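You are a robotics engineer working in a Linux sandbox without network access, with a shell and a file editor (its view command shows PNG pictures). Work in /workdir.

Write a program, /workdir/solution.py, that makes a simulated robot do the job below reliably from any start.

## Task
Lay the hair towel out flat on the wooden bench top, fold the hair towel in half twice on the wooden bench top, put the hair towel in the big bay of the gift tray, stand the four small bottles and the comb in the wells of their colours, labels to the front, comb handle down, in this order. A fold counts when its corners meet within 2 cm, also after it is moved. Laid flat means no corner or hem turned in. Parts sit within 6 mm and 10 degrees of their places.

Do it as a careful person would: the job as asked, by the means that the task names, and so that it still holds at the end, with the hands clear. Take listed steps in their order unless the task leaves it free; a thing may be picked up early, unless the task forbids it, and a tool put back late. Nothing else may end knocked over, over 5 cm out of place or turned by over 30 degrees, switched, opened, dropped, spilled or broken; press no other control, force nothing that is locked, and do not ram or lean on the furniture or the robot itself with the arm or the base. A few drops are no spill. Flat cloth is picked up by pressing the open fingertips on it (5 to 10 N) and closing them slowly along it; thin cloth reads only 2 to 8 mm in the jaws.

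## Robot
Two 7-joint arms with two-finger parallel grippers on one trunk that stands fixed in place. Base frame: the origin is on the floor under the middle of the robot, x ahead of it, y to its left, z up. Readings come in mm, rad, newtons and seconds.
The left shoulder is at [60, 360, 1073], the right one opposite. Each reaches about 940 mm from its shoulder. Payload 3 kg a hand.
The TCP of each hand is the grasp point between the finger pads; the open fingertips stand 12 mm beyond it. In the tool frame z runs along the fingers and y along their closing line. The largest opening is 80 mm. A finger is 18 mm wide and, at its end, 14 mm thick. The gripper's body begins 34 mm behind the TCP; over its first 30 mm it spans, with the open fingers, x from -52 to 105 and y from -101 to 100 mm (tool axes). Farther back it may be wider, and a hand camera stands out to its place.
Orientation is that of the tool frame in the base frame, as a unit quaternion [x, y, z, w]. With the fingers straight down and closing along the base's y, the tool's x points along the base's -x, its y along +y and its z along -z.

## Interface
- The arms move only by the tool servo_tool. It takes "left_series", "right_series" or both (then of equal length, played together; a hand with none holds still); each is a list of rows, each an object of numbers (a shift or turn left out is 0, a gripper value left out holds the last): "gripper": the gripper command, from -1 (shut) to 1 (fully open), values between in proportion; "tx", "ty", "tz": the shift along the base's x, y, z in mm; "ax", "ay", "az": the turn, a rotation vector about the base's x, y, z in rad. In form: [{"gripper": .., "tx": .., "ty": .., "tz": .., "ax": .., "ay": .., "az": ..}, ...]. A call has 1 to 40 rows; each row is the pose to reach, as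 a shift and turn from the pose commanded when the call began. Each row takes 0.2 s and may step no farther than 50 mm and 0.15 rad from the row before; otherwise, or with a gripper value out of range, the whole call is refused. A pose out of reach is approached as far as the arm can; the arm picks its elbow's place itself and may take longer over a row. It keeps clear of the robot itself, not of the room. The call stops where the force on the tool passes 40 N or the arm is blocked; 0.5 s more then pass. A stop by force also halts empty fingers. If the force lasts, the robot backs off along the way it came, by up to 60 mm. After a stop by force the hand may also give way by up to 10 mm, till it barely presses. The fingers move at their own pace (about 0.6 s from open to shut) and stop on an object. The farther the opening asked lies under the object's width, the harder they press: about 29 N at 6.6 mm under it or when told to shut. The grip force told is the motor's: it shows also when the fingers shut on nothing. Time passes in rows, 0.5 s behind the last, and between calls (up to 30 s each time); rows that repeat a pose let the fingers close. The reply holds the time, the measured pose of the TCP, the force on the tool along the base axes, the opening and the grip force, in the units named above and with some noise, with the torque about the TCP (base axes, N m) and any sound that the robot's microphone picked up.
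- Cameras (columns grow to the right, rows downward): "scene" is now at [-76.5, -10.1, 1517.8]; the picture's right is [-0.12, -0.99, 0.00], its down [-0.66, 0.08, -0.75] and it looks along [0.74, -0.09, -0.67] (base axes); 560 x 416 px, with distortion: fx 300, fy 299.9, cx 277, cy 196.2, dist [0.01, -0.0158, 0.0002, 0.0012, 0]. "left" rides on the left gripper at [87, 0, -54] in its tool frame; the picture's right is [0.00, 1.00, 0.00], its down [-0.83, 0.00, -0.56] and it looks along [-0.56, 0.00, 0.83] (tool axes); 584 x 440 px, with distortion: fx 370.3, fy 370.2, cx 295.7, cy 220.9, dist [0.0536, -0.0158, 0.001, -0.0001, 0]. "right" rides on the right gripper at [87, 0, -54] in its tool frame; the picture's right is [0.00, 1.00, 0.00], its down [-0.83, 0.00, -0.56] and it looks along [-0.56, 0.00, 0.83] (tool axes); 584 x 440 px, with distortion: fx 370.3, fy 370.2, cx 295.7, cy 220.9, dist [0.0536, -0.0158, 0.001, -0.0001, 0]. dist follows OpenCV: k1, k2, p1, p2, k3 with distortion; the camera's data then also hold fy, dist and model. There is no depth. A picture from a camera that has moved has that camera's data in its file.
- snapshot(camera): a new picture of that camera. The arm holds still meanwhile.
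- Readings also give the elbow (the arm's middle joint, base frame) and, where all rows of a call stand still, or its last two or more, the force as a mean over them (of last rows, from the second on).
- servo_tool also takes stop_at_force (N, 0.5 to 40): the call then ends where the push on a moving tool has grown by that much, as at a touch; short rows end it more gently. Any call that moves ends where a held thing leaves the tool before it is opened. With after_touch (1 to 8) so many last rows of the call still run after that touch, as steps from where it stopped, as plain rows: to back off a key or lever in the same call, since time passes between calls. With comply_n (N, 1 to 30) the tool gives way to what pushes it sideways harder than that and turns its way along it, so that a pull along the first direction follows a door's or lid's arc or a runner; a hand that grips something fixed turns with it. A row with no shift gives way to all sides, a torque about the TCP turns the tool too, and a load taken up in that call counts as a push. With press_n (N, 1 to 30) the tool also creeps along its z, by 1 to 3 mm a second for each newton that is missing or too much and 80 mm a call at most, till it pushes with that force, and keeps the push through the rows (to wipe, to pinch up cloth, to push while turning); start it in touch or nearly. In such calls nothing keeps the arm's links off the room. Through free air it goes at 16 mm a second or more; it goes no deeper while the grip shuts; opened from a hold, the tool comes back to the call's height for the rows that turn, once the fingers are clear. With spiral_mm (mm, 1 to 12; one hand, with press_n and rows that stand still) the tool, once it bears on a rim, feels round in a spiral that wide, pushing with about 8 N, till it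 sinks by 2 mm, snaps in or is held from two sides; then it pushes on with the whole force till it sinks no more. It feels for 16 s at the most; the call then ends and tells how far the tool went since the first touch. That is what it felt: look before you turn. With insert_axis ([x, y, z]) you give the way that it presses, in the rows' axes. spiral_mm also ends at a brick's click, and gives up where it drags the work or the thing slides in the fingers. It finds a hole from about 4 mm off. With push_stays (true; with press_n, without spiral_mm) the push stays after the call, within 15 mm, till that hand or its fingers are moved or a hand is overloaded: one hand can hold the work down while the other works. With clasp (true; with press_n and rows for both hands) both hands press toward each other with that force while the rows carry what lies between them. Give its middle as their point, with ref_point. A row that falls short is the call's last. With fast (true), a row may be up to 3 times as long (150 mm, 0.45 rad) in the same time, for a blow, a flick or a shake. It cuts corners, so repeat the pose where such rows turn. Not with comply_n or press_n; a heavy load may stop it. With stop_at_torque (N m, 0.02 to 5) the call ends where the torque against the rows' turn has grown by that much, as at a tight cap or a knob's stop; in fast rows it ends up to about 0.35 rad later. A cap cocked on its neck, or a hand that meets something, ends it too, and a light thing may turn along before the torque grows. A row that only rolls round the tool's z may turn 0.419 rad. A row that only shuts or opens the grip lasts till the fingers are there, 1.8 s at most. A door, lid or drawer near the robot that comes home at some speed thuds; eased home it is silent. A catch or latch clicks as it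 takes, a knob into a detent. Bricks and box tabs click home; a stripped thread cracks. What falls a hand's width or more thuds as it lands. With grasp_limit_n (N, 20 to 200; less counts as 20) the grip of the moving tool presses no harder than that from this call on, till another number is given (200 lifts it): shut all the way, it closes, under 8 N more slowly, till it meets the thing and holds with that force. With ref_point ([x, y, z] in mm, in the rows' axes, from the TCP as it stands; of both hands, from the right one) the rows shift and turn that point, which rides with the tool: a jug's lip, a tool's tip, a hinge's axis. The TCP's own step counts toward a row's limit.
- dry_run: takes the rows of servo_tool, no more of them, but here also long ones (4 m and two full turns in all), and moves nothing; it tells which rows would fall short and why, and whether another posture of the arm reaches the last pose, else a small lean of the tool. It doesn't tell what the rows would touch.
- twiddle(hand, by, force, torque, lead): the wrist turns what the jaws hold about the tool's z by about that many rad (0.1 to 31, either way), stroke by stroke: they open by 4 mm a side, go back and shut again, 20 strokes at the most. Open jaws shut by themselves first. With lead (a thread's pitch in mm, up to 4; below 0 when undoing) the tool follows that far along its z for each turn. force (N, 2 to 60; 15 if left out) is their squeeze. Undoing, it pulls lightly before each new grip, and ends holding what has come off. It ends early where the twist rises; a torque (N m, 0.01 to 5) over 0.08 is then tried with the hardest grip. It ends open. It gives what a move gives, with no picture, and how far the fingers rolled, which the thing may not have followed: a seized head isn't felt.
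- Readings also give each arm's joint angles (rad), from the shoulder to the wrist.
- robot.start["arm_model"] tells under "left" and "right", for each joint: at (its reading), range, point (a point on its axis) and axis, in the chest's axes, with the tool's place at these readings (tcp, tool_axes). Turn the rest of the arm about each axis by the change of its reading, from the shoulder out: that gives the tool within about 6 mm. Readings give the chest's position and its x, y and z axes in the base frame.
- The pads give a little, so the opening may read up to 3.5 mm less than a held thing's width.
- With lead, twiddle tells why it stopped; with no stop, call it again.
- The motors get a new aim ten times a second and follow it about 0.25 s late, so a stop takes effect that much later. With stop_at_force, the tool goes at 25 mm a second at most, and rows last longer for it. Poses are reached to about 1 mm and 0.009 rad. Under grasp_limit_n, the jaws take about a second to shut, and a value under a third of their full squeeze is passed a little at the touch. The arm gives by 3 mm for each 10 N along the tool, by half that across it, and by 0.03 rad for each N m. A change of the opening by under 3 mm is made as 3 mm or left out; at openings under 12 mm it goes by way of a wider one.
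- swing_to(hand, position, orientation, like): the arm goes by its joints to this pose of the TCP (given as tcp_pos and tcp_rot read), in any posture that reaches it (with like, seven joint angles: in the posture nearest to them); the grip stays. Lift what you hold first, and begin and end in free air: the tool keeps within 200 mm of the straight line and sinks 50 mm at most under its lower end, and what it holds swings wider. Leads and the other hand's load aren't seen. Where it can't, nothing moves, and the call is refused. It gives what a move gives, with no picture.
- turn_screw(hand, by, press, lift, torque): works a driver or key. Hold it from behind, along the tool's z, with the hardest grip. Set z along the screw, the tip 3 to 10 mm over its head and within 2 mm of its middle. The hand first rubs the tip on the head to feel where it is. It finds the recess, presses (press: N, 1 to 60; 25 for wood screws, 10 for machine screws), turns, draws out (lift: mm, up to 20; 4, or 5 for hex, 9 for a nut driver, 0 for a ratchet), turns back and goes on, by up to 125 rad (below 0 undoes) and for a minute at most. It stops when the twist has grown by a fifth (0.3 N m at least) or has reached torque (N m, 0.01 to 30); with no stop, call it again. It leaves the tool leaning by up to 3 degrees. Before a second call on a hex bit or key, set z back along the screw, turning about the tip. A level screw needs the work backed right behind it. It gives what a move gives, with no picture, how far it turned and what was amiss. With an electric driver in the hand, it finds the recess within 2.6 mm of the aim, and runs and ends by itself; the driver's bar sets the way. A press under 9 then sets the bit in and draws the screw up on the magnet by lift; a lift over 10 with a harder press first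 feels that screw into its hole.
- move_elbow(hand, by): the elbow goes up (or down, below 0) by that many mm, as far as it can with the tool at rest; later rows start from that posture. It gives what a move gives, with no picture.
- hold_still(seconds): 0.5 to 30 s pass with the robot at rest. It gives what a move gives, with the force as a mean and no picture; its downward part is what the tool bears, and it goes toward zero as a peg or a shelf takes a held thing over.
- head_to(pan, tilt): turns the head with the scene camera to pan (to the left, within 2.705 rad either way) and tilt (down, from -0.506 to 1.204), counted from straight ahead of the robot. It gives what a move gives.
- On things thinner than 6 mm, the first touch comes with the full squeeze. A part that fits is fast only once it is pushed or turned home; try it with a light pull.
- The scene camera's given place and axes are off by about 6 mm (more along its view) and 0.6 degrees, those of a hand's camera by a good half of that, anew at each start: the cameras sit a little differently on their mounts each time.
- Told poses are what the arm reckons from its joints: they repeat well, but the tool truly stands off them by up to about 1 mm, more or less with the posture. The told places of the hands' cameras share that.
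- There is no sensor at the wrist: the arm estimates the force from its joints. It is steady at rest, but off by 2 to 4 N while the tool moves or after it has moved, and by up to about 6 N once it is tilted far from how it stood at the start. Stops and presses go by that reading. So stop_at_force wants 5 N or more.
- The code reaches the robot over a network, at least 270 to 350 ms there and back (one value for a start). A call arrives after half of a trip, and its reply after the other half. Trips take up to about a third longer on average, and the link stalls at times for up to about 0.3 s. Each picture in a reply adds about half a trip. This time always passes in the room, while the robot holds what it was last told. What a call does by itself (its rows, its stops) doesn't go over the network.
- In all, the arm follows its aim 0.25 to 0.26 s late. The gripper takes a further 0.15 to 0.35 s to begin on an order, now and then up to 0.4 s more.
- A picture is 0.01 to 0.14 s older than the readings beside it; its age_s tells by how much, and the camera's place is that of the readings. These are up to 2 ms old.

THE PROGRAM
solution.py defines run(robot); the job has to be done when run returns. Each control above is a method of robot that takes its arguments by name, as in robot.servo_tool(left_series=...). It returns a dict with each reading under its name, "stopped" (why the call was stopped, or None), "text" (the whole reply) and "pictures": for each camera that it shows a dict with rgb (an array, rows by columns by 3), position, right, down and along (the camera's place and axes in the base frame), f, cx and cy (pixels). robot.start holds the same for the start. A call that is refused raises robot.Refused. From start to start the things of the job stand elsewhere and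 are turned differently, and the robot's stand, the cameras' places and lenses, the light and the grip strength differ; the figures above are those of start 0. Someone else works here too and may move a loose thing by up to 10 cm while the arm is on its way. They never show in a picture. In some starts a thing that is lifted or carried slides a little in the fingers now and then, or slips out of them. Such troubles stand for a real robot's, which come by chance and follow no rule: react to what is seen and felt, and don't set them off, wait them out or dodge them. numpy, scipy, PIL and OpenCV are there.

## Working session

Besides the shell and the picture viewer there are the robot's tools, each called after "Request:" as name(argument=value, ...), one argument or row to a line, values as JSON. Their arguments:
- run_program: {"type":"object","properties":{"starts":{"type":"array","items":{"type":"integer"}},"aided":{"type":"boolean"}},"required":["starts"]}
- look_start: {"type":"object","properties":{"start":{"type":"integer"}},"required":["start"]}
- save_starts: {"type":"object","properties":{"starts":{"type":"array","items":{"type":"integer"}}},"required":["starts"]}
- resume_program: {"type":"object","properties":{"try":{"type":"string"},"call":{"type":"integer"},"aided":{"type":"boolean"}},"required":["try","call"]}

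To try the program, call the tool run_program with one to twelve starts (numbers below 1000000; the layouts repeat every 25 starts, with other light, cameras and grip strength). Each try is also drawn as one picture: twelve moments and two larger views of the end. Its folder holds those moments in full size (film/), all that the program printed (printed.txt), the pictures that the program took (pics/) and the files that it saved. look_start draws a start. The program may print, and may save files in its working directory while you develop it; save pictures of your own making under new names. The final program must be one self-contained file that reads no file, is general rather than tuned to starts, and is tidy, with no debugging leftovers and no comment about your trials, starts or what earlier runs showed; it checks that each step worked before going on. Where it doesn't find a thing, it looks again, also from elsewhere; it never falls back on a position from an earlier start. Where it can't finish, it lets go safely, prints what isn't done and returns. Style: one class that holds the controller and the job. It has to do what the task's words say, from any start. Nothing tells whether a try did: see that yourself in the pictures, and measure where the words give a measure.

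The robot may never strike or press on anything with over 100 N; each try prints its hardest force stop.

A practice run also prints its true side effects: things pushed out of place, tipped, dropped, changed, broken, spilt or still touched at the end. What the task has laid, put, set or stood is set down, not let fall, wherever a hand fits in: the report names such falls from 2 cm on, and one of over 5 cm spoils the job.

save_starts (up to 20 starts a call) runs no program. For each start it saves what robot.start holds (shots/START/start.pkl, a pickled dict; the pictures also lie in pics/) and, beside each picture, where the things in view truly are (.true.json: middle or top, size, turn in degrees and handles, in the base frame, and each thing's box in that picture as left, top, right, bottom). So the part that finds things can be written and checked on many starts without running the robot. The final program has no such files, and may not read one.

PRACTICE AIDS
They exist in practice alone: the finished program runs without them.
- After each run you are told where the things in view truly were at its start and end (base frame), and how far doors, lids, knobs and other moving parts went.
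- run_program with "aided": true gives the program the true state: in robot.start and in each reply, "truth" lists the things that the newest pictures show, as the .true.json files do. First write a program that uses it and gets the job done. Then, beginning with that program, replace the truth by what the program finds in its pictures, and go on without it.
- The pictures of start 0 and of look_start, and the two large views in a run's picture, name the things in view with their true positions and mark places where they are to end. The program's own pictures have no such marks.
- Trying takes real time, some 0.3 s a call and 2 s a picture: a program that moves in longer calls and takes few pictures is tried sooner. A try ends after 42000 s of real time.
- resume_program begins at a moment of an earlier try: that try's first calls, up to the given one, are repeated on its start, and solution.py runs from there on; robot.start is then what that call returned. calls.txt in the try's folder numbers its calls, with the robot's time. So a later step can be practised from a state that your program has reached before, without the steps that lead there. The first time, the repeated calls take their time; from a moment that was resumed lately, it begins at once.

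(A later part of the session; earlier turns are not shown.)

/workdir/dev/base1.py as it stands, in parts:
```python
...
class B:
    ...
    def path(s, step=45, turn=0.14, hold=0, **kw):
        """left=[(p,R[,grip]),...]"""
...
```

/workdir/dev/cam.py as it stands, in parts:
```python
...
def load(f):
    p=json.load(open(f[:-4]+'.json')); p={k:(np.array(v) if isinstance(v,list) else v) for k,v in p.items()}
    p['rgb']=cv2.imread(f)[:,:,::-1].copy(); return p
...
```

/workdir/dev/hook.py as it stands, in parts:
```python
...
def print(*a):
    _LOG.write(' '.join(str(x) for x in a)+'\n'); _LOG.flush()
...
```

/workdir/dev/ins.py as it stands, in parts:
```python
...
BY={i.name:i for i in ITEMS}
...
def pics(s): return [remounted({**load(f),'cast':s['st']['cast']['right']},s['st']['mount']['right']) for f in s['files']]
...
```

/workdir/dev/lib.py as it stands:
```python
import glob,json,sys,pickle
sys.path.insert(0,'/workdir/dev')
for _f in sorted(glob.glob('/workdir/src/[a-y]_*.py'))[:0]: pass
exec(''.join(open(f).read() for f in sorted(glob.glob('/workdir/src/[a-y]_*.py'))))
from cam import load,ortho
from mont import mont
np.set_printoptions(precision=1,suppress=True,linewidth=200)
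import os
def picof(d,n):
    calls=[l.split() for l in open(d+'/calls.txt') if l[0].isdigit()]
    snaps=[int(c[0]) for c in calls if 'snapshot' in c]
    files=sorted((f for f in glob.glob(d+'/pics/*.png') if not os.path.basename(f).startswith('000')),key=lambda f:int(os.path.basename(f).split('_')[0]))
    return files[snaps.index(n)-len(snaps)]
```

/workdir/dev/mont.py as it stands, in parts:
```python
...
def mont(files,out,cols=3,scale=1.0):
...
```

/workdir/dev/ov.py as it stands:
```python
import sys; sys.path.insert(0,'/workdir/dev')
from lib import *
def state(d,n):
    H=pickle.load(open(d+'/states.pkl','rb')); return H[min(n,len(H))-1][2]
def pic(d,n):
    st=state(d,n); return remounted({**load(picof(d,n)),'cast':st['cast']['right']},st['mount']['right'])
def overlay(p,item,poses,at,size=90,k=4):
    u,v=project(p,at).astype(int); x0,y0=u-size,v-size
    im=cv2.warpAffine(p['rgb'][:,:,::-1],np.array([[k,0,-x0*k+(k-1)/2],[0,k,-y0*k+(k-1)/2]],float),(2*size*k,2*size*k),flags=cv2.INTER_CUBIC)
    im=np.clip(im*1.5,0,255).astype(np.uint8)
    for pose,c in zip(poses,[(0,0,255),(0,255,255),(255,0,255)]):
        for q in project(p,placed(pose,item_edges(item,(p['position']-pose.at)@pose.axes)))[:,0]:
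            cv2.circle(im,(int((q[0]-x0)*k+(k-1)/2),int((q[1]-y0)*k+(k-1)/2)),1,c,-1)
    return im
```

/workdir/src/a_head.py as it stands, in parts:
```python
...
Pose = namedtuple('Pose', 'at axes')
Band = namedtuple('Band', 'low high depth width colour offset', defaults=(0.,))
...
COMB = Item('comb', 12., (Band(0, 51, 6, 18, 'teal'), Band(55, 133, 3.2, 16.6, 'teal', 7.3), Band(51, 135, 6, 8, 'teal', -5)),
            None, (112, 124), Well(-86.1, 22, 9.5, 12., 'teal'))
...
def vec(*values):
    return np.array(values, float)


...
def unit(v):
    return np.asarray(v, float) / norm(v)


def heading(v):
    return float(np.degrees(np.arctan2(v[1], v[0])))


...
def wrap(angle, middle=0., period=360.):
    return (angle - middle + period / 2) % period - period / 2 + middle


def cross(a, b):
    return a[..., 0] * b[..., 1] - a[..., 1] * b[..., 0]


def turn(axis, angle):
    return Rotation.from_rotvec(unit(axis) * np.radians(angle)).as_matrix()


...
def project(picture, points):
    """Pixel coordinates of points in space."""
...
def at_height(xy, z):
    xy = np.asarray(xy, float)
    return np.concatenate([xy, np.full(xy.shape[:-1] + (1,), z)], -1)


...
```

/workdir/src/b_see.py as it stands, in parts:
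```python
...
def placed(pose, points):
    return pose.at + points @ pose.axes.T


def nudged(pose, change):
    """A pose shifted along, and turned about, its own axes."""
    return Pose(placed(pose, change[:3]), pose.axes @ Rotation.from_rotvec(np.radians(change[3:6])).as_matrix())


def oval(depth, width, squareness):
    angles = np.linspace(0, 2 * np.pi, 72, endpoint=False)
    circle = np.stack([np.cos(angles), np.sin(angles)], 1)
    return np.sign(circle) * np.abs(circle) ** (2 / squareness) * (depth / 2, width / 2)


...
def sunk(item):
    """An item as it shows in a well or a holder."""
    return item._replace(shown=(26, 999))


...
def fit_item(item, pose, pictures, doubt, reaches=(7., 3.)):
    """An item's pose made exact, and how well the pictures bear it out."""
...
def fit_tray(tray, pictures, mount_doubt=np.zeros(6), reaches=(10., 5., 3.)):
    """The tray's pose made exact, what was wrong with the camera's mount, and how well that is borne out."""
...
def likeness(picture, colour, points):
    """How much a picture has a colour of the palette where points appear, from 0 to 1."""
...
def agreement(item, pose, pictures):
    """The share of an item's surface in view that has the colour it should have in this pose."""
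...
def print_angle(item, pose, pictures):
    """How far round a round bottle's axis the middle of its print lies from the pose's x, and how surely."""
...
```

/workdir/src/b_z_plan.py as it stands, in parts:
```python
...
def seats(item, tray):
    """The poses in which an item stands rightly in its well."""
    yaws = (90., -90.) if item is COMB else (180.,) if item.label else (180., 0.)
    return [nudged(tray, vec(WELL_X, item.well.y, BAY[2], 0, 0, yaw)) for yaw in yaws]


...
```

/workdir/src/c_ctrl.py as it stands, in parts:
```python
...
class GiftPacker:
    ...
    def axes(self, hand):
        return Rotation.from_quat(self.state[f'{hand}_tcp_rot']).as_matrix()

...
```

```bash
cd /workdir && cat > /tmp/a.py <<'E'
import sys; sys.path.insert(0,'/workdir/dev')
from ins import *
def overspill(item, pose, pictures):
    spilt = around = 0.
    for picture in pictures:
        mask = np.zeros(picture['rgb'].shape[:2], np.uint8)
        for band in item.bands + (Band(0, item.shown[0], 18, 30, None),) * (item.shown[0] > 0):
            ring = oval(band.depth, band.width, item.squareness) + (0, band.offset)
            pixels = project(picture, placed(pose, np.vstack([at_height(ring, z) for z in band[:2]])))
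            cv2.fillConvexPoly(mask, cv2.convexHull(np.int32(np.clip(pixels,-2000,2000) * 8)), 1, shift=3)
        rim = cv2.dilate(mask, np.ones((11, 11))) > cv2.dilate(mask, np.ones((3, 3)))
        likeness(picture,'teal',np.zeros((1,3)))
        spilt, around = spilt + picture['teal'][rim].sum(), around + rim.sum()
    return spilt / (around + 1)
S=[s for s in pickle.load(open('/tmp/ins.pk','rb')) if s['item']=='comb']
for s in S:
    if s['name'] not in '108_138 108_154 112_135 112_159 303_153 304_132 304_218 304_186 321_137 321_169 321_214 321_222 122_218 122_238 122_210'.split(): continue
    P=pics(s); ax=unit(s['ax']); up=ax[2]>.7
    base=Rotation.from_rotvec(unit(np.cross((0,0,1),ax)+1e-9)*np.arccos(ax[2])).as_matrix()
    pose=Pose(s['at'],base)
    it=sunk(COMB) if up else COMB
    if up: G=[Pose(vec(833.8,s['at'][1],784) if s['at'][0]>800 else s['at'],turn((0,0,1),a)) for a in range(0,360,30)]; db=(4,4,0,3,3,10)
    else:
        sp=heading(pose.axes[2]); G=[nudged(pose,vec(0,0,0,0,0,sp+a)) for a in range(0,360,90)]
        G+=[nudged(g,vec(0,0,135,0,180,0)) for g in G]; db=(4,4,4,3,3,4)
    R=[]
    for g in G:
        p,sup=fit_item(it,g,P,db,(10.,5.,3.)); R.append((agreement(it,p,P),sup,overspill(it,p,P),p))
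    R.sort(key=lambda r:-r[0]*(1-r[2]))
    print(s['name'],s['T'],s['yaw'],s['tilt'])
    for a,sup,o,p in R[:4]: print('    ag %.2f sup %.2f spill %.2f'%(a,sup,o),placed(p,vec(0,3.3,67)),p.axes[:,2]*57.3,'%.0f'%heading(p.axes[:,0]),'x_z %.1f'%p.axes[2,0])
E
python3 /tmp/a.py
```

```text
108_138 [ 568. -459.] -90.0 0.0
    ag 0.91 sup 0.76 spill 0.00 [ 567.8 -458.7  855. ] [-0.3  0.1 57.3] -178 x_z -0.0
    ag 0.91 sup 0.76 spill 0.00 [ 567.8 -458.7  855. ] [-0.3  0.1 57.3] -178 x_z -0.0
    ag 0.91 sup 0.76 spill 0.00 [ 567.8 -458.7  855. ] [-0.3  0.  57.3] -178 x_z -0.0
    ag 0.88 sup 0.67 spill 0.03 [ 567.7 -457.5  855. ] [ 0.2 -0.2 57.3] 3 x_z -0.0
108_154 [ 836. -326.] 0.0 0.0
    ag 0.56 sup 0.71 spill 0.00 [ 836.  -326.1  851. ] [ 0.5  0.1 57.3] -91 x_z 0.0
    ag 0.56 sup 0.70 spill 0.00 [ 836.  -326.1  851. ] [ 0.5  0.1 57.3] -91 x_z 0.0
    ag 0.58 sup 0.52 spill 0.04 [ 833.4 -327.5  851. ] [ 0.5  0.  57.3] 176 x_z 0.0
    ag 0.53 sup 0.63 spill 0.00 [ 833.1 -326.8  851.1] [ 1.6  0.6 57.3] 90 x_z -0.0
112_135 [ 848. -221.] 0.0 15.0
    ag 0.56 sup 0.43 spill 0.08 [ 833.7 -221.8  850.8] [-0.6  2.5 57.2] 30 x_z -0.0
    ag 0.56 sup 0.45 spill 0.12 [ 832.5 -222.9  850.9] [-1.6  0.4 57.3] 75 x_z 0.0
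    ag 0.54 sup 0.39 spill 0.12 [ 832.4 -222.8  851. ] [ 0.6 -4.  57.2] 61 x_z 0.1
    ag 0.52 sup 0.35 spill 0.12 [ 833.2 -226.7  851. ] [-0.6  0.6 57.3] -128 x_z 0.0
112_159 [ 848. -221.] 0.0 15.0
    ag 0.62 sup 0.40 spill 0.10 [ 834.9 -219.1  850.9] [-1.4  0.6 57.3] 21 x_z 0.0
    ag 0.60 sup 0.38 spill 0.07 [ 833.7 -220.9  850.7] [ 0.3  2.9 57.2] 22 x_z -0.0
    ag 0.64 sup 0.37 spill 0.14 [ 839.1 -224.7  851.1] [-2.7  3.2 57.1] -91 x_z 0.1
    ag 0.63 sup 0.45 spill 0.16 [ 833.4 -222.7  850.9] [-1.6  0.6 57.3] 71 x_z -0.0
122_210 [ 769. -424.] 0.0 105.0
    ag 0.26 sup 0.42 spill 0.07 [ 725.6 -429.9  821.4] [56.3  8.8  6. ] 103 x_z 0.6
    ag 0.18 sup 0.37 spill 0.04 [ 723.2 -423.4  819.8] [56.6  8.7 -0.4] 100 x_z -0.9
    ag 0.17 sup 0.29 spill 0.04 [ 724.7 -427.5  815.4] [-55.2  -7.4 -13.6] -56 x_z -0.9
    ag 0.16 sup 0.54 spill 0.05 [ 722.2 -432.1  819.3] [56.8  4.1  6.4] 108 x_z 0.9
122_218 [ 769. -424.] 0.0 105.0
    ag 0.57 sup 0.54 spill 0.07 [ 769.8 -422.7  814.1] [53.6 -1.3 20.2] -91 x_z -0.0
    ag 0.52 sup 0.52 spill 0.07 [ 768.5 -422.8  822.8] [54.8 -1.9 16.6] 87 x_z -0.0
    ag 0.52 sup 0.62 spill 0.08 [ 767.3 -422.6  822.6] [-56.1   2.1 -11.7] -92 x_z 0.0
    ag 0.48 sup 0.75 spill 0.08 [ 768.6 -422.9  814.8] [-55.7   1.6 -13.4] 88 x_z 0.0
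122_238 [ 769. -424.] 0.0 105.0
    ag 0.61 sup 0.54 spill 0.07 [ 768.6 -421.5  822.5] [56.9 -1.9  6.3] -92 x_z -0.0
    ag 0.58 sup 0.59 spill 0.07 [ 767.5 -421.9  824.3] [-56.4   2.1  -9.6] -92 x_z -0.0
    ag 0.53 sup 0.75 spill 0.07 [ 768.7 -422.2  814.7] [-55.6   1.8 -13.6] 88 x_z 0.0
    ag 0.49 sup 0.43 spill 0.07 [ 765.6 -421.1  830.5] [56.9 -2.5  6.3] 86 x_z -0.2
303_153 [ 832. -226.] 180.0 0.0
    ag 0.74 sup 0.73 spill 0.00 [ 832.3 -226.1  850.9] [ 0.8  1.1 57.3] 87 x_z -0.0
    ag 0.74 sup 0.69 spill 0.01 [ 836.6 -226.   851.1] [-2.5  1.  57.2] -90 x_z 0.0
    ag 0.73 sup 0.77 spill 0.00 [ 832.8 -225.6  851. ] [-0.   0.1 57.3] 89 x_z -0.0
    ag 0.73 sup 0.77 spill 0.00 [ 832.8 -225.6  850.9] [-0.   0.1 57.3] 89 x_z -0.0
304_132 [ 838. -326.] 0.0 1.0
    ag 0.69 sup 0.53 spill 0.12 [ 831.  -329.3  851. ] [ 0.7  0.2 57.3] 67 x_z -0.0
    ag 0.65 sup 0.48 spill 0.15 [ 832.1 -330.3  851. ] [-0.1  0.7 57.3] -130 x_z 0.0
    ag 0.65 sup 0.47 spill 0.15 [ 832.1 -330.3  851. ] [-0.2  0.7 57.3] -130 x_z 0.0
    ag 0.63 sup 0.54 spill 0.16 [ 837.8 -330.9  850.9] [-1.5 -1.8 57.3] -75 x_z -0.0
304_186 [ 838. -326.] 0.0 1.0
    ag 0.60 sup 0.71 spill 0.00 [ 838.3 -327.7  851. ] [ 0.1  0.5 57.3] -90 x_z 0.0
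    ag 0.59 sup 0.65 spill 0.01 [ 835.3 -328.7  851. ] [ 1.1  1.4 57.3] 90 x_z -0.0
    ag 0.56 sup 0.53 spill 0.03 [ 833.5 -325.9  851. ] [ 0.4  0.3 57.3] 37 x_z -0.0
    ag 0.56 sup 0.54 spill 0.03 [ 833.6 -325.9  851. ] [ 0.3  0.3 57.3] 37 x_z -0.0
304_218 [ 838. -326.] 0.0 1.0
    ag 0.65 sup 0.52 spill 0.01 [ 837.2 -327.3  851. ] [-2.2  1.6 57.2] -94 x_z 0.0
    ag 0.61 sup 0.59 spill 0.01 [ 836.1 -328.   851. ] [ 0.9  0.6 57.3] 92 x_z -0.0
    ag 0.61 sup 0.59 spill 0.01 [ 836.  -327.9  850.8] [ 1.   0.4 57.3] 92 x_z -0.0
    ag 0.59 sup 0.70 spill 0.00 [ 838.4 -327.8  851. ] [ 0.2  0.5 57.3] -90 x_z 0.0
321_137 [ 562. -539.] 88.0 97.0
    ag 0.93 sup 0.62 spill 0.01 [ 564.4 -539.7  803.2] [ -1.7 -56.3 -10.5] -2 x_z 0.0
    ag 0.92 sup 0.69 spill 0.00 [ 563.7 -539.2  800.1] [ -2.4 -56.9  -6.6] 178 x_z -0.0
    ag 0.92 sup 0.57 spill 0.01 [ 564.4 -538.6  800.1] [ 2.6 56.6  8.8] -3 x_z 0.1
    ag 0.88 sup 0.55 spill 0.01 [ 563.9 -539.8  806.2] [ 2.5 56.7  8.2] 177 x_z -0.0
321_169 [ 564. -542.] 88.0 96.0
    ag 0.91 sup 0.67 spill 0.00 [ 565.8 -542.7  803.4] [ -2.8 -56.4  -9.9] -3 x_z 0.0
    ag 0.90 sup 0.55 spill 0.00 [ 565.7 -540.9  801. ] [ 3.2 56.4  9.4] -4 x_z 0.0
    ag 0.89 sup 0.71 spill 0.00 [ 565.4 -542.2  800.2] [ -3.5 -56.9  -5.9] 176 x_z -0.0
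    ag 0.85 sup 0.58 spill 0.01 [ 565.3 -542.   806.9] [ 3.2 56.6  8.2] 177 x_z -0.0
321_214 [ 566. -537.] 168.0 97.0
    ag 0.92 sup 0.63 spill 0.00 [ 566.7 -538.5  792.8] [-12.  -55.7  -5.9] -173 x_z 1.0
    ag 0.85 sup 0.47 spill 0.09 [ 569.  -538.   792.9] [ 7.3 56.3  7.5] -134 x_z 1.0
    ag 0.67 sup 0.34 spill 0.30 [ 566.3 -540.4  794.8] [ 2.6 57.1  4.5] 155 x_z -1.0
    ag 0.82 sup 0.33 spill 0.46 [ 570.7 -541.   793.9] [ 3.  56.9  6.4] 176 x_z -0.2
321_222 [ 566. -537.] 168.0 97.0
    ag 0.93 sup 0.70 spill 0.00 [ 567.2 -538.   792.2] [-11.8 -55.7  -6.5] -169 x_z 1.0
    ag 0.85 sup 0.44 spill 0.15 [ 568.2 -536.3  792.5] [19.8 53.3  7.2] 41 x_z -1.0
    ag 0.81 sup 0.52 spill 0.15 [ 567.4 -535.2  794.3] [10.7 56.1  4.5] -163 x_z 1.0
    ag 0.89 sup 0.57 spill 0.27 [ 574.  -539.4  789.8] [-11.  -55.7  -7.5] 154 x_z -0.9
```

```bash
cd /workdir && grep -n "comb\|^#" runs/043_start112/log.txt | sed -n 8,22p | cut -c1-200; sed -n 122,132p runs/043_start112/calls.txt | tr '\n' ';'; ls runs/044_start122/pics | grep png | tr '\n' ' ' | cut -c1-900
```

```text
50:PLAN comb 4.38 6.00 [0.0, -5.0, 112.0] [[566.8, -350.1, 900.0] 92.00 [0.1, -0.1] None] [[827.4, -225.6, 896.0] 180.06 [0.0, 0.0] None]
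51:  hover comb [0.6, -1.1, 0.0] 0.58 | T [568.0, -359.0] z788.0 y-90.0 t0
53:  held comb [-1.2, 1.3, 0.0] [0.1, -0.3, -0.0] 0.01 slid [-28.7, -1.0, 2.5] [15.1, 1.9, -2.0] 0.25 [833.0, -225.8, 819.1] 5.90 | T [837.0, -226.0] z820.0 y0.0 t0
56:#132 t285 transfer  -> None | w 80.1 18.9 | 
57:  inspect comb [836.6, -225.8, 784.0] [-1.3, 0.6, 57.3] 45.57 0.24 0.00 0 | T [848.0, -221.0] z783.0 y0.0 t15
58:  not kept comb [5.7, -3.8, 0.2] 0.24
59:  search comb [837.6, -248.3, 817.2] [0.4, 0.9, -0.0] 151.36 0.47
60:  not kept comb [-0.2, 0.3, 4.4] 0.49
61:  search comb [822.9, -250.0, 788.0] [0.0, 0.0, 1.0] 148.36 0.33
62:  inspect comb [820.0, -242.6, 788.0] [2.3, -0.4, 57.3] 47.88 0.11 0.00 0 | T [848.0, -221.0] z783.0 y0.0 t15
63:  hunt comb [832.0, -254.8, 826.5] [0.4, 0.9, 0.0] 0.56
64:  inspect comb [837.2, -254.8, 833.8] [20.2, 53.4, -4.9] 162.22 0.10 0.00 0 | T [848.0, -221.0] z783.0 y0.0 t15
65:  hunt comb [836.4, -224.6, 784.0] [-0.1, 0.0, 1.0] 0.30
66:  inspect comb [832.9, -224.1, 783.8] [-1.7, 1.9, 57.2] -95.89 0.25 0.00 0 | T [848.0, -221.0] z783.0 y0.0 t15
122 263.5 s servo_tool;123 263.8 s snapshot;124 267.0 s servo_tool;125 268.6 s servo_tool;126 271.1 s servo_tool;127 275.2 s servo_tool;128 277.2 s servo_tool;129 277.5 s snapshot;130 279.5 s servo_tool;131 282.9 s servo_tool;132 284.8 s servo_tool;220_right.png 222_right.png 224_right.png 227_right.png 229_right.png 231_right.png 233_right.png 235_right.png 238_right.png 242_right.png 244_right.png 247_right.png 249_right.png 251_right.png 253_right.png 255_right.png 258_right.png 262_right.png 264_right.png 266_right.png 269_right.png 271_right.png 273_right.png 275_right.png 278_right.png 282_right.png 284_right.png 286_right.png 288_right.png 290_right.png 293_right.png 295_right.png 298_right.png 302_right.png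 304_right.png 306_right.png 308_right.png 310_right.png 312_right.png 314_right.png 318_right.png 
```

```bash
cd /workdir && cat > /tmp/a.py <<'E'
import sys; sys.path.insert(0,'/workdir/dev')
from ov import *
F=[picof('runs/043_start112',129),picof('runs/043_start122',187),'runs/044_start122/pics/220_right.png','runs/044_start122/pics/229_right.png',picof('runs/043_start304',126),picof('runs/043_start303',147)]
ims=[]
for f in F:
    im=cv2.imread(f)[130:440,190:400]; ims.append(np.clip(cv2.resize(im,None,fx=2,fy=2,interpolation=cv2.INTER_CUBIC)*1.8,0,255).astype(np.uint8))
mont(ims,'/tmp/m.png',3)
E
python3 /tmp/a.py
```

```text
(no output)
```

View /tmp/m.png

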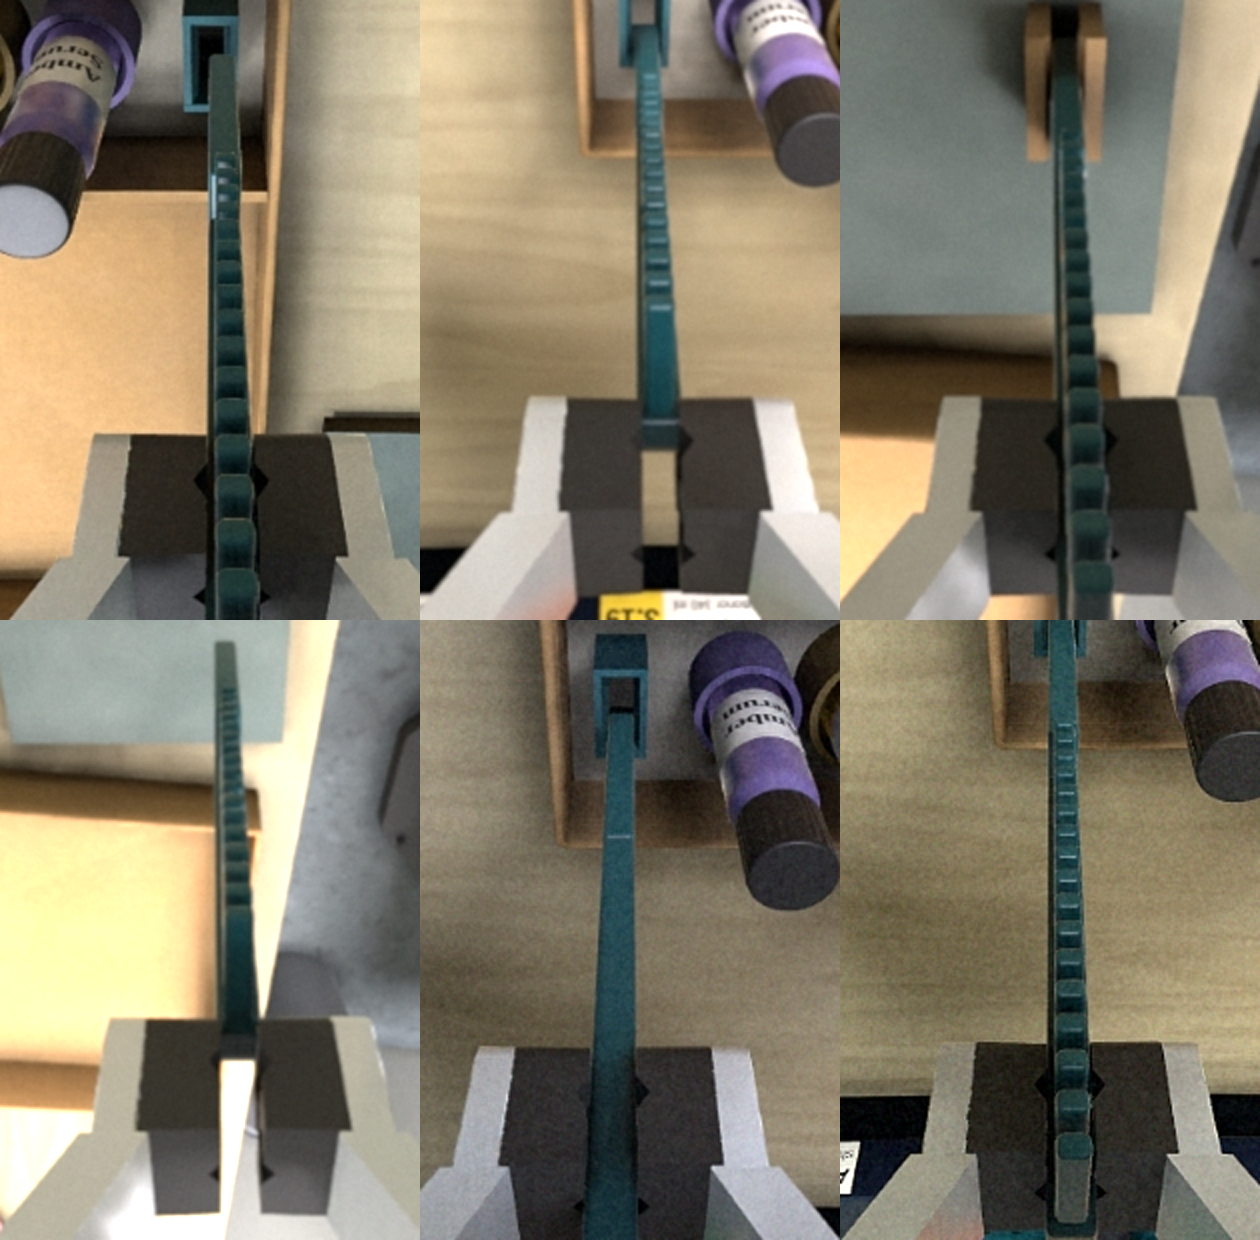

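```bash
cd /workdir && grep -n -A14 "inspect comb \[566.6" runs/043_start122/log.txt | cut -c1-260; echo; grep -n -B1 -A12 "conditioner" runs/043_start120/log.txt | grep -i "plan\|hover\|Standing\|inspect cond" | cut -c1-240 | head -14; echo;  grep -i "plan\|Standing\|search" runs/043_start307/log.txt | cut -c1-200 | head -30
```

```text
69:  inspect comb [566.6, -551.9, 788.0] [0.1, 0.2, 57.3] -175.03 0.65 0.00 0 | T [567.0, -556.0] z788.0 y-87.0 t0
70-PLAN comb 4.98 6.00 [0.0, -5.0, 112.0] [[566.3, -546.6, 900.0] 94.97 [-0.1, -0.2] None] [[837.9, -425.1, 896.0] 0.13 [0.0, 0.0] None]
71-  hover comb [1.4, -1.7, 0.0] 0.57 | T [567.0, -556.0] z788.0 y-87.0 t0
72-  shut 6.00 6.00 38.70 [0.5, -0.2, 0.5]
73-   #186 stopped stopped in row 3 (right hand): the force on the tool changed by as much as was asked; the commanded pose now l
74-  held comb [0.1, -0.2, -0.0] [0.1, -0.4, -0.0] 0.38 slid [0.7, 0.2, -7.8] [0.3, -1.1, -0.0] 0.43 [833.0, -424.7, 835.2] 4.80 | T [833.0, -426.0] z806.0 y-179.0 t5
75-  tray [-0.5, -0.4, 0.0] 0.59 [832.4, -425.4, 784.0]
76-#189 t403 transfer  -> !! the right hand fell short of [ 840. -425. 1022.] | w 79.9 4.8 | 
77-Standing the things in their wells: the right hand fell short of [ 840. -425. 1022.].
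78-   #190 stopped stopped in row 13 (right hand): the force on the tool changed by as much as was asked; the commanded pose now 
79-#200 t428 measure_tray [] -> None | w 79.9 79.9 | 
80-  not kept comb [-1.4, 0.3, 0.0] 0.00
81-  search comb [893.8, -457.8, 805.3] [-0.9, 0.4, 0.1] 57.43 0.18
82-  hunt comb [661.2, -439.7, 812.1] [1.0, 0.2, 0.1] 0.24
83-  inspect comb [660.4, -438.2, 811.1] [56.3, 8.9, 5.9] -77.15 0.12 0.00 0 | T [769.0, -424.0] z784.0 y0.0 t105

10-PLAN hair oil 7.32 18 [0.0, 0.0, 79.0] [[586.3, -391.3, 867.0] -59.00 [3.9, -6.4] None] [[832.5, -257.0, 863.0] 60.02 [3.7, 6.5] None]
11-  hover hair oil [-0.1, -0.3, 0.0] 0.34 | T [587.0, -391.0] z788.0 y60.0 t0
19-PLAN shampoo 37.92 37.00 [0.0, 0.0, 78.0] [[645.3, -390.2, 866.0] 128.83 [32.9, -40.9] None] [[832.5, -164.0, 862.0] 180.02 [52.5, 0.0] None]
48:  inspect conditioner [627.3, -495.0, 788.0] [0.0, 0.0, 57.3] 166.51 0.71 0.00 0 | T [628.0, -495.0] z788.0 y-105.0 t0
49:PLAN conditioner 15.89 23.00 [0.0, 0.0, 86.0] [[627.3, -495.0, 874.0] 76.51 [7.0, 29.2] None] [[832.2, -214.2, 870.0] 89.93 [0.0, 30.0] None]
50:  hover conditioner [0.2, -1.1, 0.0] 0.67 | T [628.0, -495.0] z788.0 y-105.0 t0
56:  inspect conditioner [834.1, -213.7, 784.0] [-1.3, -0.4, 57.3] -178.17 0.67 0.00 0 | T [833.0, -214.0] z784.0 y-91.0 t0
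58-PLAN serum 11.39 18 [0.0, 0.0, 85.0] [[567.6, -515.1, 873.0] 29.00 [13.1, 7.3] None] [[832.1, -293.0, 869.0] -60.07 [7.5, -13.0] None]
59-  hover serum [0.2, -0.3, 0.0] 0.47 | T [568.0, -515.0] z788.0 y-90.0 t0
67-PLAN comb 2.38 6.00 [0.0, -5.0, 112.0] [[566.9, -450.5, 900.0] -88.00 [0.3, -0.1] None] [[827.1, -327.2, 896.0] -0.07 [0.0, 0.0] None]
68-  hover comb [-0.5, 1.3, -0.0] 0.33 | T [568.0, -459.0] z788.0 y-90.0 t0

  search serum [564.4, -512.5, 789.0] [0.0, 0.0, 1.0] 0.00 0.34
  search hair oil [734.5, -442.5, 780.4] [0.0, 0.0, 1.0] 0.00 0.47
  search shampoo [640.6, -559.7, 795.3] [0.0, -1.0, 0.0] 1.21 0.79
  search conditioner [623.9, -493.2, 788.0] [0.0, 0.0, 1.0] 165.61 0.54
  search comb [564.1, -451.8, 788.0] [0.0, 0.0, 1.0] -179.04 0.45
PLAN shampoo 29.33 22.60 [0.0, 0.0, 96.0] [[642.1, -656.5, 799.7] -89.08 [-1.9, 44.0] None] [[833.5, -164.6, 880.0] 89.79 [0.2, 45.0] None]
Standing the things in their wells: stopped in row 7 (right hand): the held thing left the tool; the commanded pose is now the measured one.
  search shampoo [638.2, -536.9, 796.4] [-0.0, -1.0, 0.0] -0.56 0.71
PLAN hair oil 1.33 28 [0.0, 0.0, 55.0] [[734.5, -442.4, 835.0] 138.00 [0.0, 0.0] None] [[833.3, -257.5, 839.0] 134.94 [0.0, 0.0] None]
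PLAN conditioner 16.35 23.00 [0.0, 0.0, 86.0] [[624.0, -493.2, 874.0] 76.17 [7.2, 29.1] None] [[833.4, -213.5, 870.0] 89.94 [0.0, 30.0] None]
PLAN serum 9.41 18 [0.0, 0.0, 85.0] [[563.5, -512.8, 873.0] 30.00 [13.0, 7.5] None] [[833.3, -292.3, 869.0] -60.06 [7.5, -13.0] None]
PLAN comb 2.72 6.00 [0.0, -5.0, 112.0] [[563.5, -448.2, 900.0] -87.95 [0.1, 0.0] None] [[828.3, -326.5, 896.0] -0.06 [0.0, 0.0] None]
```

```bash
cd /workdir && sed -n 18,47p runs/043_start120/log.txt | cut -c1-210; grep "hair oil" runs/043_start108/log.txt | cut -c1-200
```

```text
  inspect shampoo [645.3, -390.2, 788.0] [0.0, 0.0, 57.3] 128.83 0.60 0.00 0 | T [646.0, -390.0] z788.0 y-140.0 t0
PLAN shampoo 37.92 37.00 [0.0, 0.0, 78.0] [[645.3, -390.2, 866.0] 128.83 [32.9, -40.9] None] [[832.5, -164.0, 862.0] 180.02 [52.5, 0.0] None]
  hover shampoo [0.8, 1.0, 0.0] 0.00 | T [646.0, -390.0] z788.0 y-140.0 t0
#47 t104 transfer  -> !! the shampoo is not where it was | w 80.1 50.4 | 
Standing the things in their wells: the shampoo is not where it was.
#56 t126 measure_tray [] -> None | w 80.1 79.6 | 
  inspect shampoo [645.5, -390.3, 788.0] [0.0, 0.0, 57.3] 128.59 0.53 0.00 0 | T [646.0, -390.0] z788.0 y-140.0 t0
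PLAN shampoo 37.33 37.00 [0.0, 0.0, 78.0] [[645.5, -390.3, 866.0] 128.59 [32.7, -41.0] None] [[832.3, -165.3, 862.0] 179.89 [52.5, -0.1] None]
  hover shampoo [1.0, 1.1, 0.0] 0.00 | T [646.0, -390.0] z788.0 y-140.0 t0
#66 t149 transfer  -> !! the shampoo is not where it was | w 80.1 50.4 | 
Standing the things in their wells: the shampoo is not where it was.
#75 t171 measure_tray [] -> None | w 80.1 79.6 | 
  inspect shampoo [645.3, -389.9, 788.0] [0.0, 0.0, 57.3] 128.56 0.54 0.00 0 | T [646.0, -390.0] z788.0 y-140.0 t0
PLAN shampoo 47.77 23.00 [0.0, 0.0, 78.0] [[645.3, -389.9, 866.0] 38.56 [-11.7, -9.4] None] [[663.7, -25.9, 858.0] 60.00 [-7.5, -13.0] None]
  hover shampoo [-0.2, -1.2, 0.0] 0.46 | T [646.0, -390.0] z788.0 y-140.0 t0
  shut 22.90 23.00 21.60 [0.4, 0.3, -0.1]
  held shampoo [1.7, -0.0, -0.0] [-0.7, -0.5, -0.0] 0.50 slid [3.8, 3.6, 3.1] [-2.4, -3.4, -0.2] 0.53 [663.5, -25.7, 815.4] 22.90 | T [665.0, -26.0] z815.0 y-119.0 t0
   #93 stopped stopped in row 13 (right hand): the force on the tool changed by as much as was asked; the commanded pose now 
  down stopped in row 13 (r [0.6, -0.9, -0.0] [1.10 2.30 2.50]
#94 t212 transfer  -> None | w 80.1 35.9 | 
  inspect shampoo [663.3, -27.1, 780.0] [0.0, 0.0, 57.3] 151.94 0.52 0.00 0 | T [664.0, -27.0] z780.0 y-119.0 t0
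  inspect shampoo [663.1, -27.2, 780.0] [0.0, 0.0, 57.3] 151.37 0.51 0.00 0 | T [664.0, -27.0] z780.0 y-119.0 t0
PLAN shampoo 7.50 37.00 [0.0, 0.0, 78.0] [[663.1, -27.2, 858.0] -28.63 [6.6, -3.6] None] [[832.3, -165.2, 862.0] -0.07 [7.5, -0.0] None]
  hover shampoo [-0.9, 0.1, 0.0] 0.27 | T [664.0, -27.0] z780.0 y-119.0 t0
  shut 36.90 37.00 22.30 [-0.6, 0.6, 0.5]
  held shampoo [0.2, -0.4, 0.0] [-1.3, -0.3, -0.0] 0.58 slid [0.6, -0.3, -0.8] [-1.1, -0.3, -0.0] 0.63 [832.0, -165.3, 819.6] 36.90 | T [832.0, -166.0] z820.0 y-90.0 t0
  tray [0.2, -0.2, 0.0] 0.58 [832.5, -165.3, 784.0]
  down  [-0.6, -0.5, 0.0] [-0.10 3.20 1.90]
#118 t263 transfer  -> None | w 80.1 49.9 | 
  inspect shampoo [832.4, -165.1, 784.0] [-0.9, -0.5, 57.3] -178.22 0.57 0.00 0 | T [832.0, -165.0] z784.0 y-90.0 t0
  search hair oil [588.2, -617.8, 781.4] [0.0, 0.0, 1.0] 0.00 0.23
  inspect hair oil [588.3, -618.3, 780.0] [0.0, 0.0, 57.3] 12.00 0.48 3.83 12.00 | T [589.0, -618.0] z780.0 y5.0 t0
PLAN hair oil 0.98 28 [0.0, 0.0, 55.0] [[588.3, -618.3, 835.0] 42.00 [0.0, 0.0] None] [[832.7, -257.2, 839.0] 30.06 [0.0, 0.0] None]
  hover hair oil [0.2, 0.1, 0.0] 0.39 | T [589.0, -618.0] z780.0 y5.0 t0
  held hair oil [1.3, 0.6, -0.0] [-1.0, 0.0, -0.0] 0.44 slid [1.2, 0.5, 0.4] [-1.3, -0.2, -0.0] 0.46 [832.2, -257.6, 819.3] 27.30 | T [832.0, -257.0] z819.0 y-12.0 t1
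  inspect hair oil [833.5, -257.1, 784.0] [-1.6, -0.1, 57.3] 0.06 0.49 10.58 -13.00 | T [832.0, -257.0] z784.0 y-12.0 t0
```

```bash
cd /workdir && cat > /tmp/a.py <<'E'
import sys; sys.path.insert(0,'/workdir/dev')
from ins import *
S=[s for s in pickle.load(open('/tmp/ins.pk','rb')) if s['item'] in('serum','hair oil') and s['ax'][2]>.9]
for it in ('serum','hair oil'):
  for well in (0,1):
    R=[]
    for s in S:
        if s['item']!=it or (s['at'][0]>820)!=well: continue
        P=pics(s); item=BY[it]
        base=Rotation.from_rotvec(np.cross((0,0,1),unit(s['ax']))).as_matrix()
        a,sure=print_angle(item,Pose(s['at'],base),P)
        R.append('%s y%d e%+d s%.0f'%(s['name'],s['yaw'],wrap(a-s['yaw'],0,180),sure))
    print(it,well,' | '.join(R))
E
python3 /tmp/a.py
```

```text
serum 0 108_114 y-90 e+0 s14 | 112_91 y-90 e+0 s16 | 119_92 y-88 e-2 s16 | 120_153 y-90 e-1 s15 | 122_107 y-90 e+2 s12 | 303_91 y-90 e-1 s14 | 303_113 y-86 e-1 s15 | 304_92 y-88 e+0 s15 | 307_89 y-90 e+0 s12 | 311_92 y-90 e-1 s15 | 317_91 y-90 e-1 s15 | 321_91 y-92 e-1 s15 | 322_69 y-90 e-1 s15
serum 1 108_130 y180 e-3 s12 | 112_111 y-178 e-1 s14 | 119_108 y178 e-2 s13 | 120_169 y179 e-2 s14 | 122_123 y178 e+2 s8 | 303_129 y-178 e-2 s16 | 304_108 y0 e-3 s12 | 307_105 y179 e-2 s1 | 311_108 y-178 e-1 s12 | 317_107 y179 e+1 s8 | 321_107 y-179 e-4 s12 | 322_85 y2 e-2 s7
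hair oil 0 108_19 y5 e+7 s4 | 112_19 y165 e-1 s12 | 119_43 y-7 e-1 s9 | 120_19 y60 e+1 s9 | 122_35 y-59 e-1 s17 | 122_47 y-59 e-34 s0 | 122_55 y-59 e-1 s17 | 122_59 y-59 e-1 s17 | 303_19 y-17 e+0 s9 | 304_19 y128 e-3 s9 | 307_41 y-175 e-2 s14 | 311_19 y132 e-1 s9 | 317_43 y50 e-1 s11 | 321_19 y-153 e-2 s8 | 322_36 y-31 e-2 s9 | 322_105 y-31 e-2 s10 | 322_109 y-31 e-2 s13
hair oil 1 108_35 y-12 e-1 s10 | 112_35 y-179 e+0 s11 | 119_60 y-179 e+0 s7 | 120_35 y179 e-1 s11 | 122_75 y-178 e+2 s7 | 303_35 y0 e-1 s8 | 304_36 y2 e-3 s9 | 307_57 y-178 e+10 s7 | 311_35 y-178 e+0 s6 | 317_59 y-179 e+0 s8 | 321_35 y-178 e-1 s6 | 322_125 y2 e+0 s11
```

```bash
cd /workdir && cat > /tmp/a.py <<'E'
import sys; sys.path.insert(0,'/workdir/dev')
from ins import *
S=[s for s in pickle.load(open('/tmp/ins.pk','rb')) if s['at'][0]>825 and s['ax'][2]>.9]
R=[]
for s in S:
    P=pics(s); t0=Pose(*s['st']['tray']); item=BY[s['item']]
    t,_,sup=fit_tray(t0,P,reaches=(8.,4.))
    t2,_,sup2=fit_tray(nudged(t0,vec(25,-30,0,0,0,4)),P,reaches=(8.,4.))
    d=seats(item,t)[0].at-seats(item,t0)[0].at
    R.append('%s %s %.1f %.1f s%.2f/%.2f'%(s['name'],s['item'][:3],d[0],d[1],sup,sup2))
print(' | '.join(R))
E
python3 /tmp/a.py
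```

```text
108_35 hai -0.4 -0.1 s0.69/0.30 | 108_82 sha 0.9 0.5 s0.65/0.30 | 108_106 con 0.3 0.3 s0.63/0.32 | 108_130 ser 0.4 0.0 s0.58/0.33 | 108_154 com 0.4 -0.3 s0.58/0.34 | 112_35 hai 0.4 -0.6 s0.66/0.22 | 112_59 sha 1.0 -0.3 s0.64/0.24 | 112_83 con 0.7 1.5 s0.62/0.28 | 112_111 ser 0.1 2.9 s0.55/0.25 | 112_135 com 0.6 2.9 s0.59/0.27 | 112_159 com 2.2 3.7 s0.57/0.26 | 119_35 sha 0.9 -0.2 s0.68/0.25 | 119_60 hai -0.0 -0.5 s0.62/0.24 | 119_84 con -0.3 -0.4 s0.63/0.26 | 119_108 ser 0.1 0.3 s0.54/0.25 | 119_132 com -0.1 -0.1 s0.57/0.29 | 120_35 hai -0.1 -1.5 s0.66/0.24 | 120_121 sha 0.3 0.3 s0.61/0.24 | 120_145 con 0.0 0.2 s0.62/0.25 | 120_169 ser -0.2 0.5 s0.53/0.25 | 120_193 com -0.5 0.2 s0.53/0.27 | 122_75 hai -0.1 -0.3 s0.68/0.23 | 122_99 con 0.2 -0.6 s0.62/0.25 | 122_123 ser -0.1 -0.4 s0.65/0.23 | 122_147 sha 1.5 0.2 s0.57/0.25 | 303_35 hai 1.9 0.8 s0.63/0.28 | 303_59 sha 1.9 1.2 s0.67/0.31 | 303_83 con 1.1 0.6 s0.66/0.32 | 303_129 ser -0.4 0.6 s0.55/0.31 | 303_153 com -0.3 0.4 s0.58/0.36 | 304_36 hai 1.8 -0.7 s0.65/0.26 | 304_60 sha 1.9 -0.1 s0.63/0.27 | 304_84 con 1.8 0.1 s0.61/0.30 | 304_108 ser 1.4 -0.7 s0.58/0.32 | 304_132 com 1.3 -0.5 s0.58/0.33 | 304_148 com 1.6 -0.7 s0.55/0.34 | 304_167 com -0.0 -0.1 s0.59/0.33 | 304_186 com 0.3 -0.1 s0.57/0.32 | 304_218 com 0.3 -0.1 s0.57/0.34 | 307_57 hai 1.0 -0.5 s0.67/0.24 | 307_81 con 1.5 -0.7 s0.65/0.28 | 307_105 ser 1.3 -0.5 s0.63/0.30 | 307_129 com 1.1 -0.5 s0.63/0.30 | 311_35 hai 0.1 -0.8 s0.65/0.24 | 311_60 sha 1.4 0.1 s0.62/0.25 | 311_84 con 1.5 1.2 s0.58/0.29 | 311_108 ser 1.4 1.3 s0.57/0.27 | 311_132 com 1.3 1.0 s0.57/0.30 | 317_35 sha 0.3 0.1 s0.68/0.23 | 317_59 hai 1.2 -1.1 s0.61/0.24 | 317_83 con 0.3 -2.2 s0.64/0.27 | 317_107 ser 0.1 -1.8 s0.57/0.25 | 317_131 com 0.1 -1.7 s0.52/0.27 | 321_35 hai 0.4 -0.2 s0.64/0.28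 | 321_59 sha 1.1 0.4 s0.65/0.28 | 321_83 con 0.9 0.0 s0.63/0.30 | 321_107 ser 1.1 0.8 s0.56/0.30 | 322_61 con 0.9 0.5 s0.67/0.27 | 322_85 ser 0.9 -0.1 s0.64/0.28 | 322_125 hai 0.9 -0.1 s0.62/0.29 | 322_149 sha 1.2 1.0 s0.63/0.30 | 322_173 com 1.3 0.4 s0.58/0.33
```

```bash
cd /workdir && grep -h "^  tray" runs/043*/log.txt | sed 's/.*\] \(0\.[0-9]*\) .*/\1/' | sort | tr '\n' ' '; echo; grep -h "^  held" runs/043*/log.txt | grep -v comb | awk '{for(i=1;i<=NF;i++) if($i=="slid") printf "%s ", $(i-1)}' | tr ' ' '\n' | sort | tr '\n' ' '; echo;  grep -h "^  hover" runs/043*/log.txt | sed 's/.*\] \(0\.[0-9]*\) |.*/\1/' | sort | tr '\n' ' '
```

```text
0.00 0.25 0.30 0.31 0.31 0.33 0.33 0.33 0.33 0.34 0.35 0.36 0.36 0.36 0.37 0.38 0.38 0.39 0.39 0.39 0.40 0.41 0.41 0.42 0.44 0.46 0.46 0.46 0.47 0.49 0.50 0.51 0.52 0.54 0.54 0.55 0.56 0.57 0.57 0.58 0.58 0.58 0.59 0.59 0.59 0.60 0.61 0.61 0.61 0.62 0.62 0.63 0.63 0.63 0.63 0.63 0.64 0.64 0.64 0.65 0.65 0.65 0.65 0.66 0.66 0.66 0.66 0.68 0.69 0.69 0.70 0.73 
0.20 0.22 0.22 0.25 0.26 0.28 0.28 0.30 0.32 0.33 0.33 0.34 0.37 0.37 0.37 0.38 0.38 0.38 0.39 0.40 0.40 0.41 0.41 0.42 0.42 0.42 0.42 0.43 0.43 0.43 0.44 0.44 0.44 0.45 0.45 0.46 0.48 0.49 0.50 0.50 0.50 0.53 0.58 0.61 0.66 0.74 0.74 0.75 0.78 0.82 0.88 
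0.00 0.00 0.02 0.02 0.05 0.19 0.23 0.24 0.27 0.29 0.31 0.33 0.34 0.34 0.35 0.36 0.38 0.38 0.39 0.39 0.39 0.40 0.42 0.42 0.42 0.43 0.43 0.43 0.44 0.44 0.44 0.44 0.44 0.44 0.44 0.45 0.45 0.45 0.46 0.46 0.46 0.46 0.46 0.46 0.47 0.47 0.47 0.48 0.49 0.49 0.50 0.51 0.52 0.53 0.54 0.54 0.54 0.57 0.57 0.58 0.59 0.66 0.67 0.67 0.67 0.67 0.67 0.68 0.69 0.69 0.70 0.70 0.72 0.72 
```

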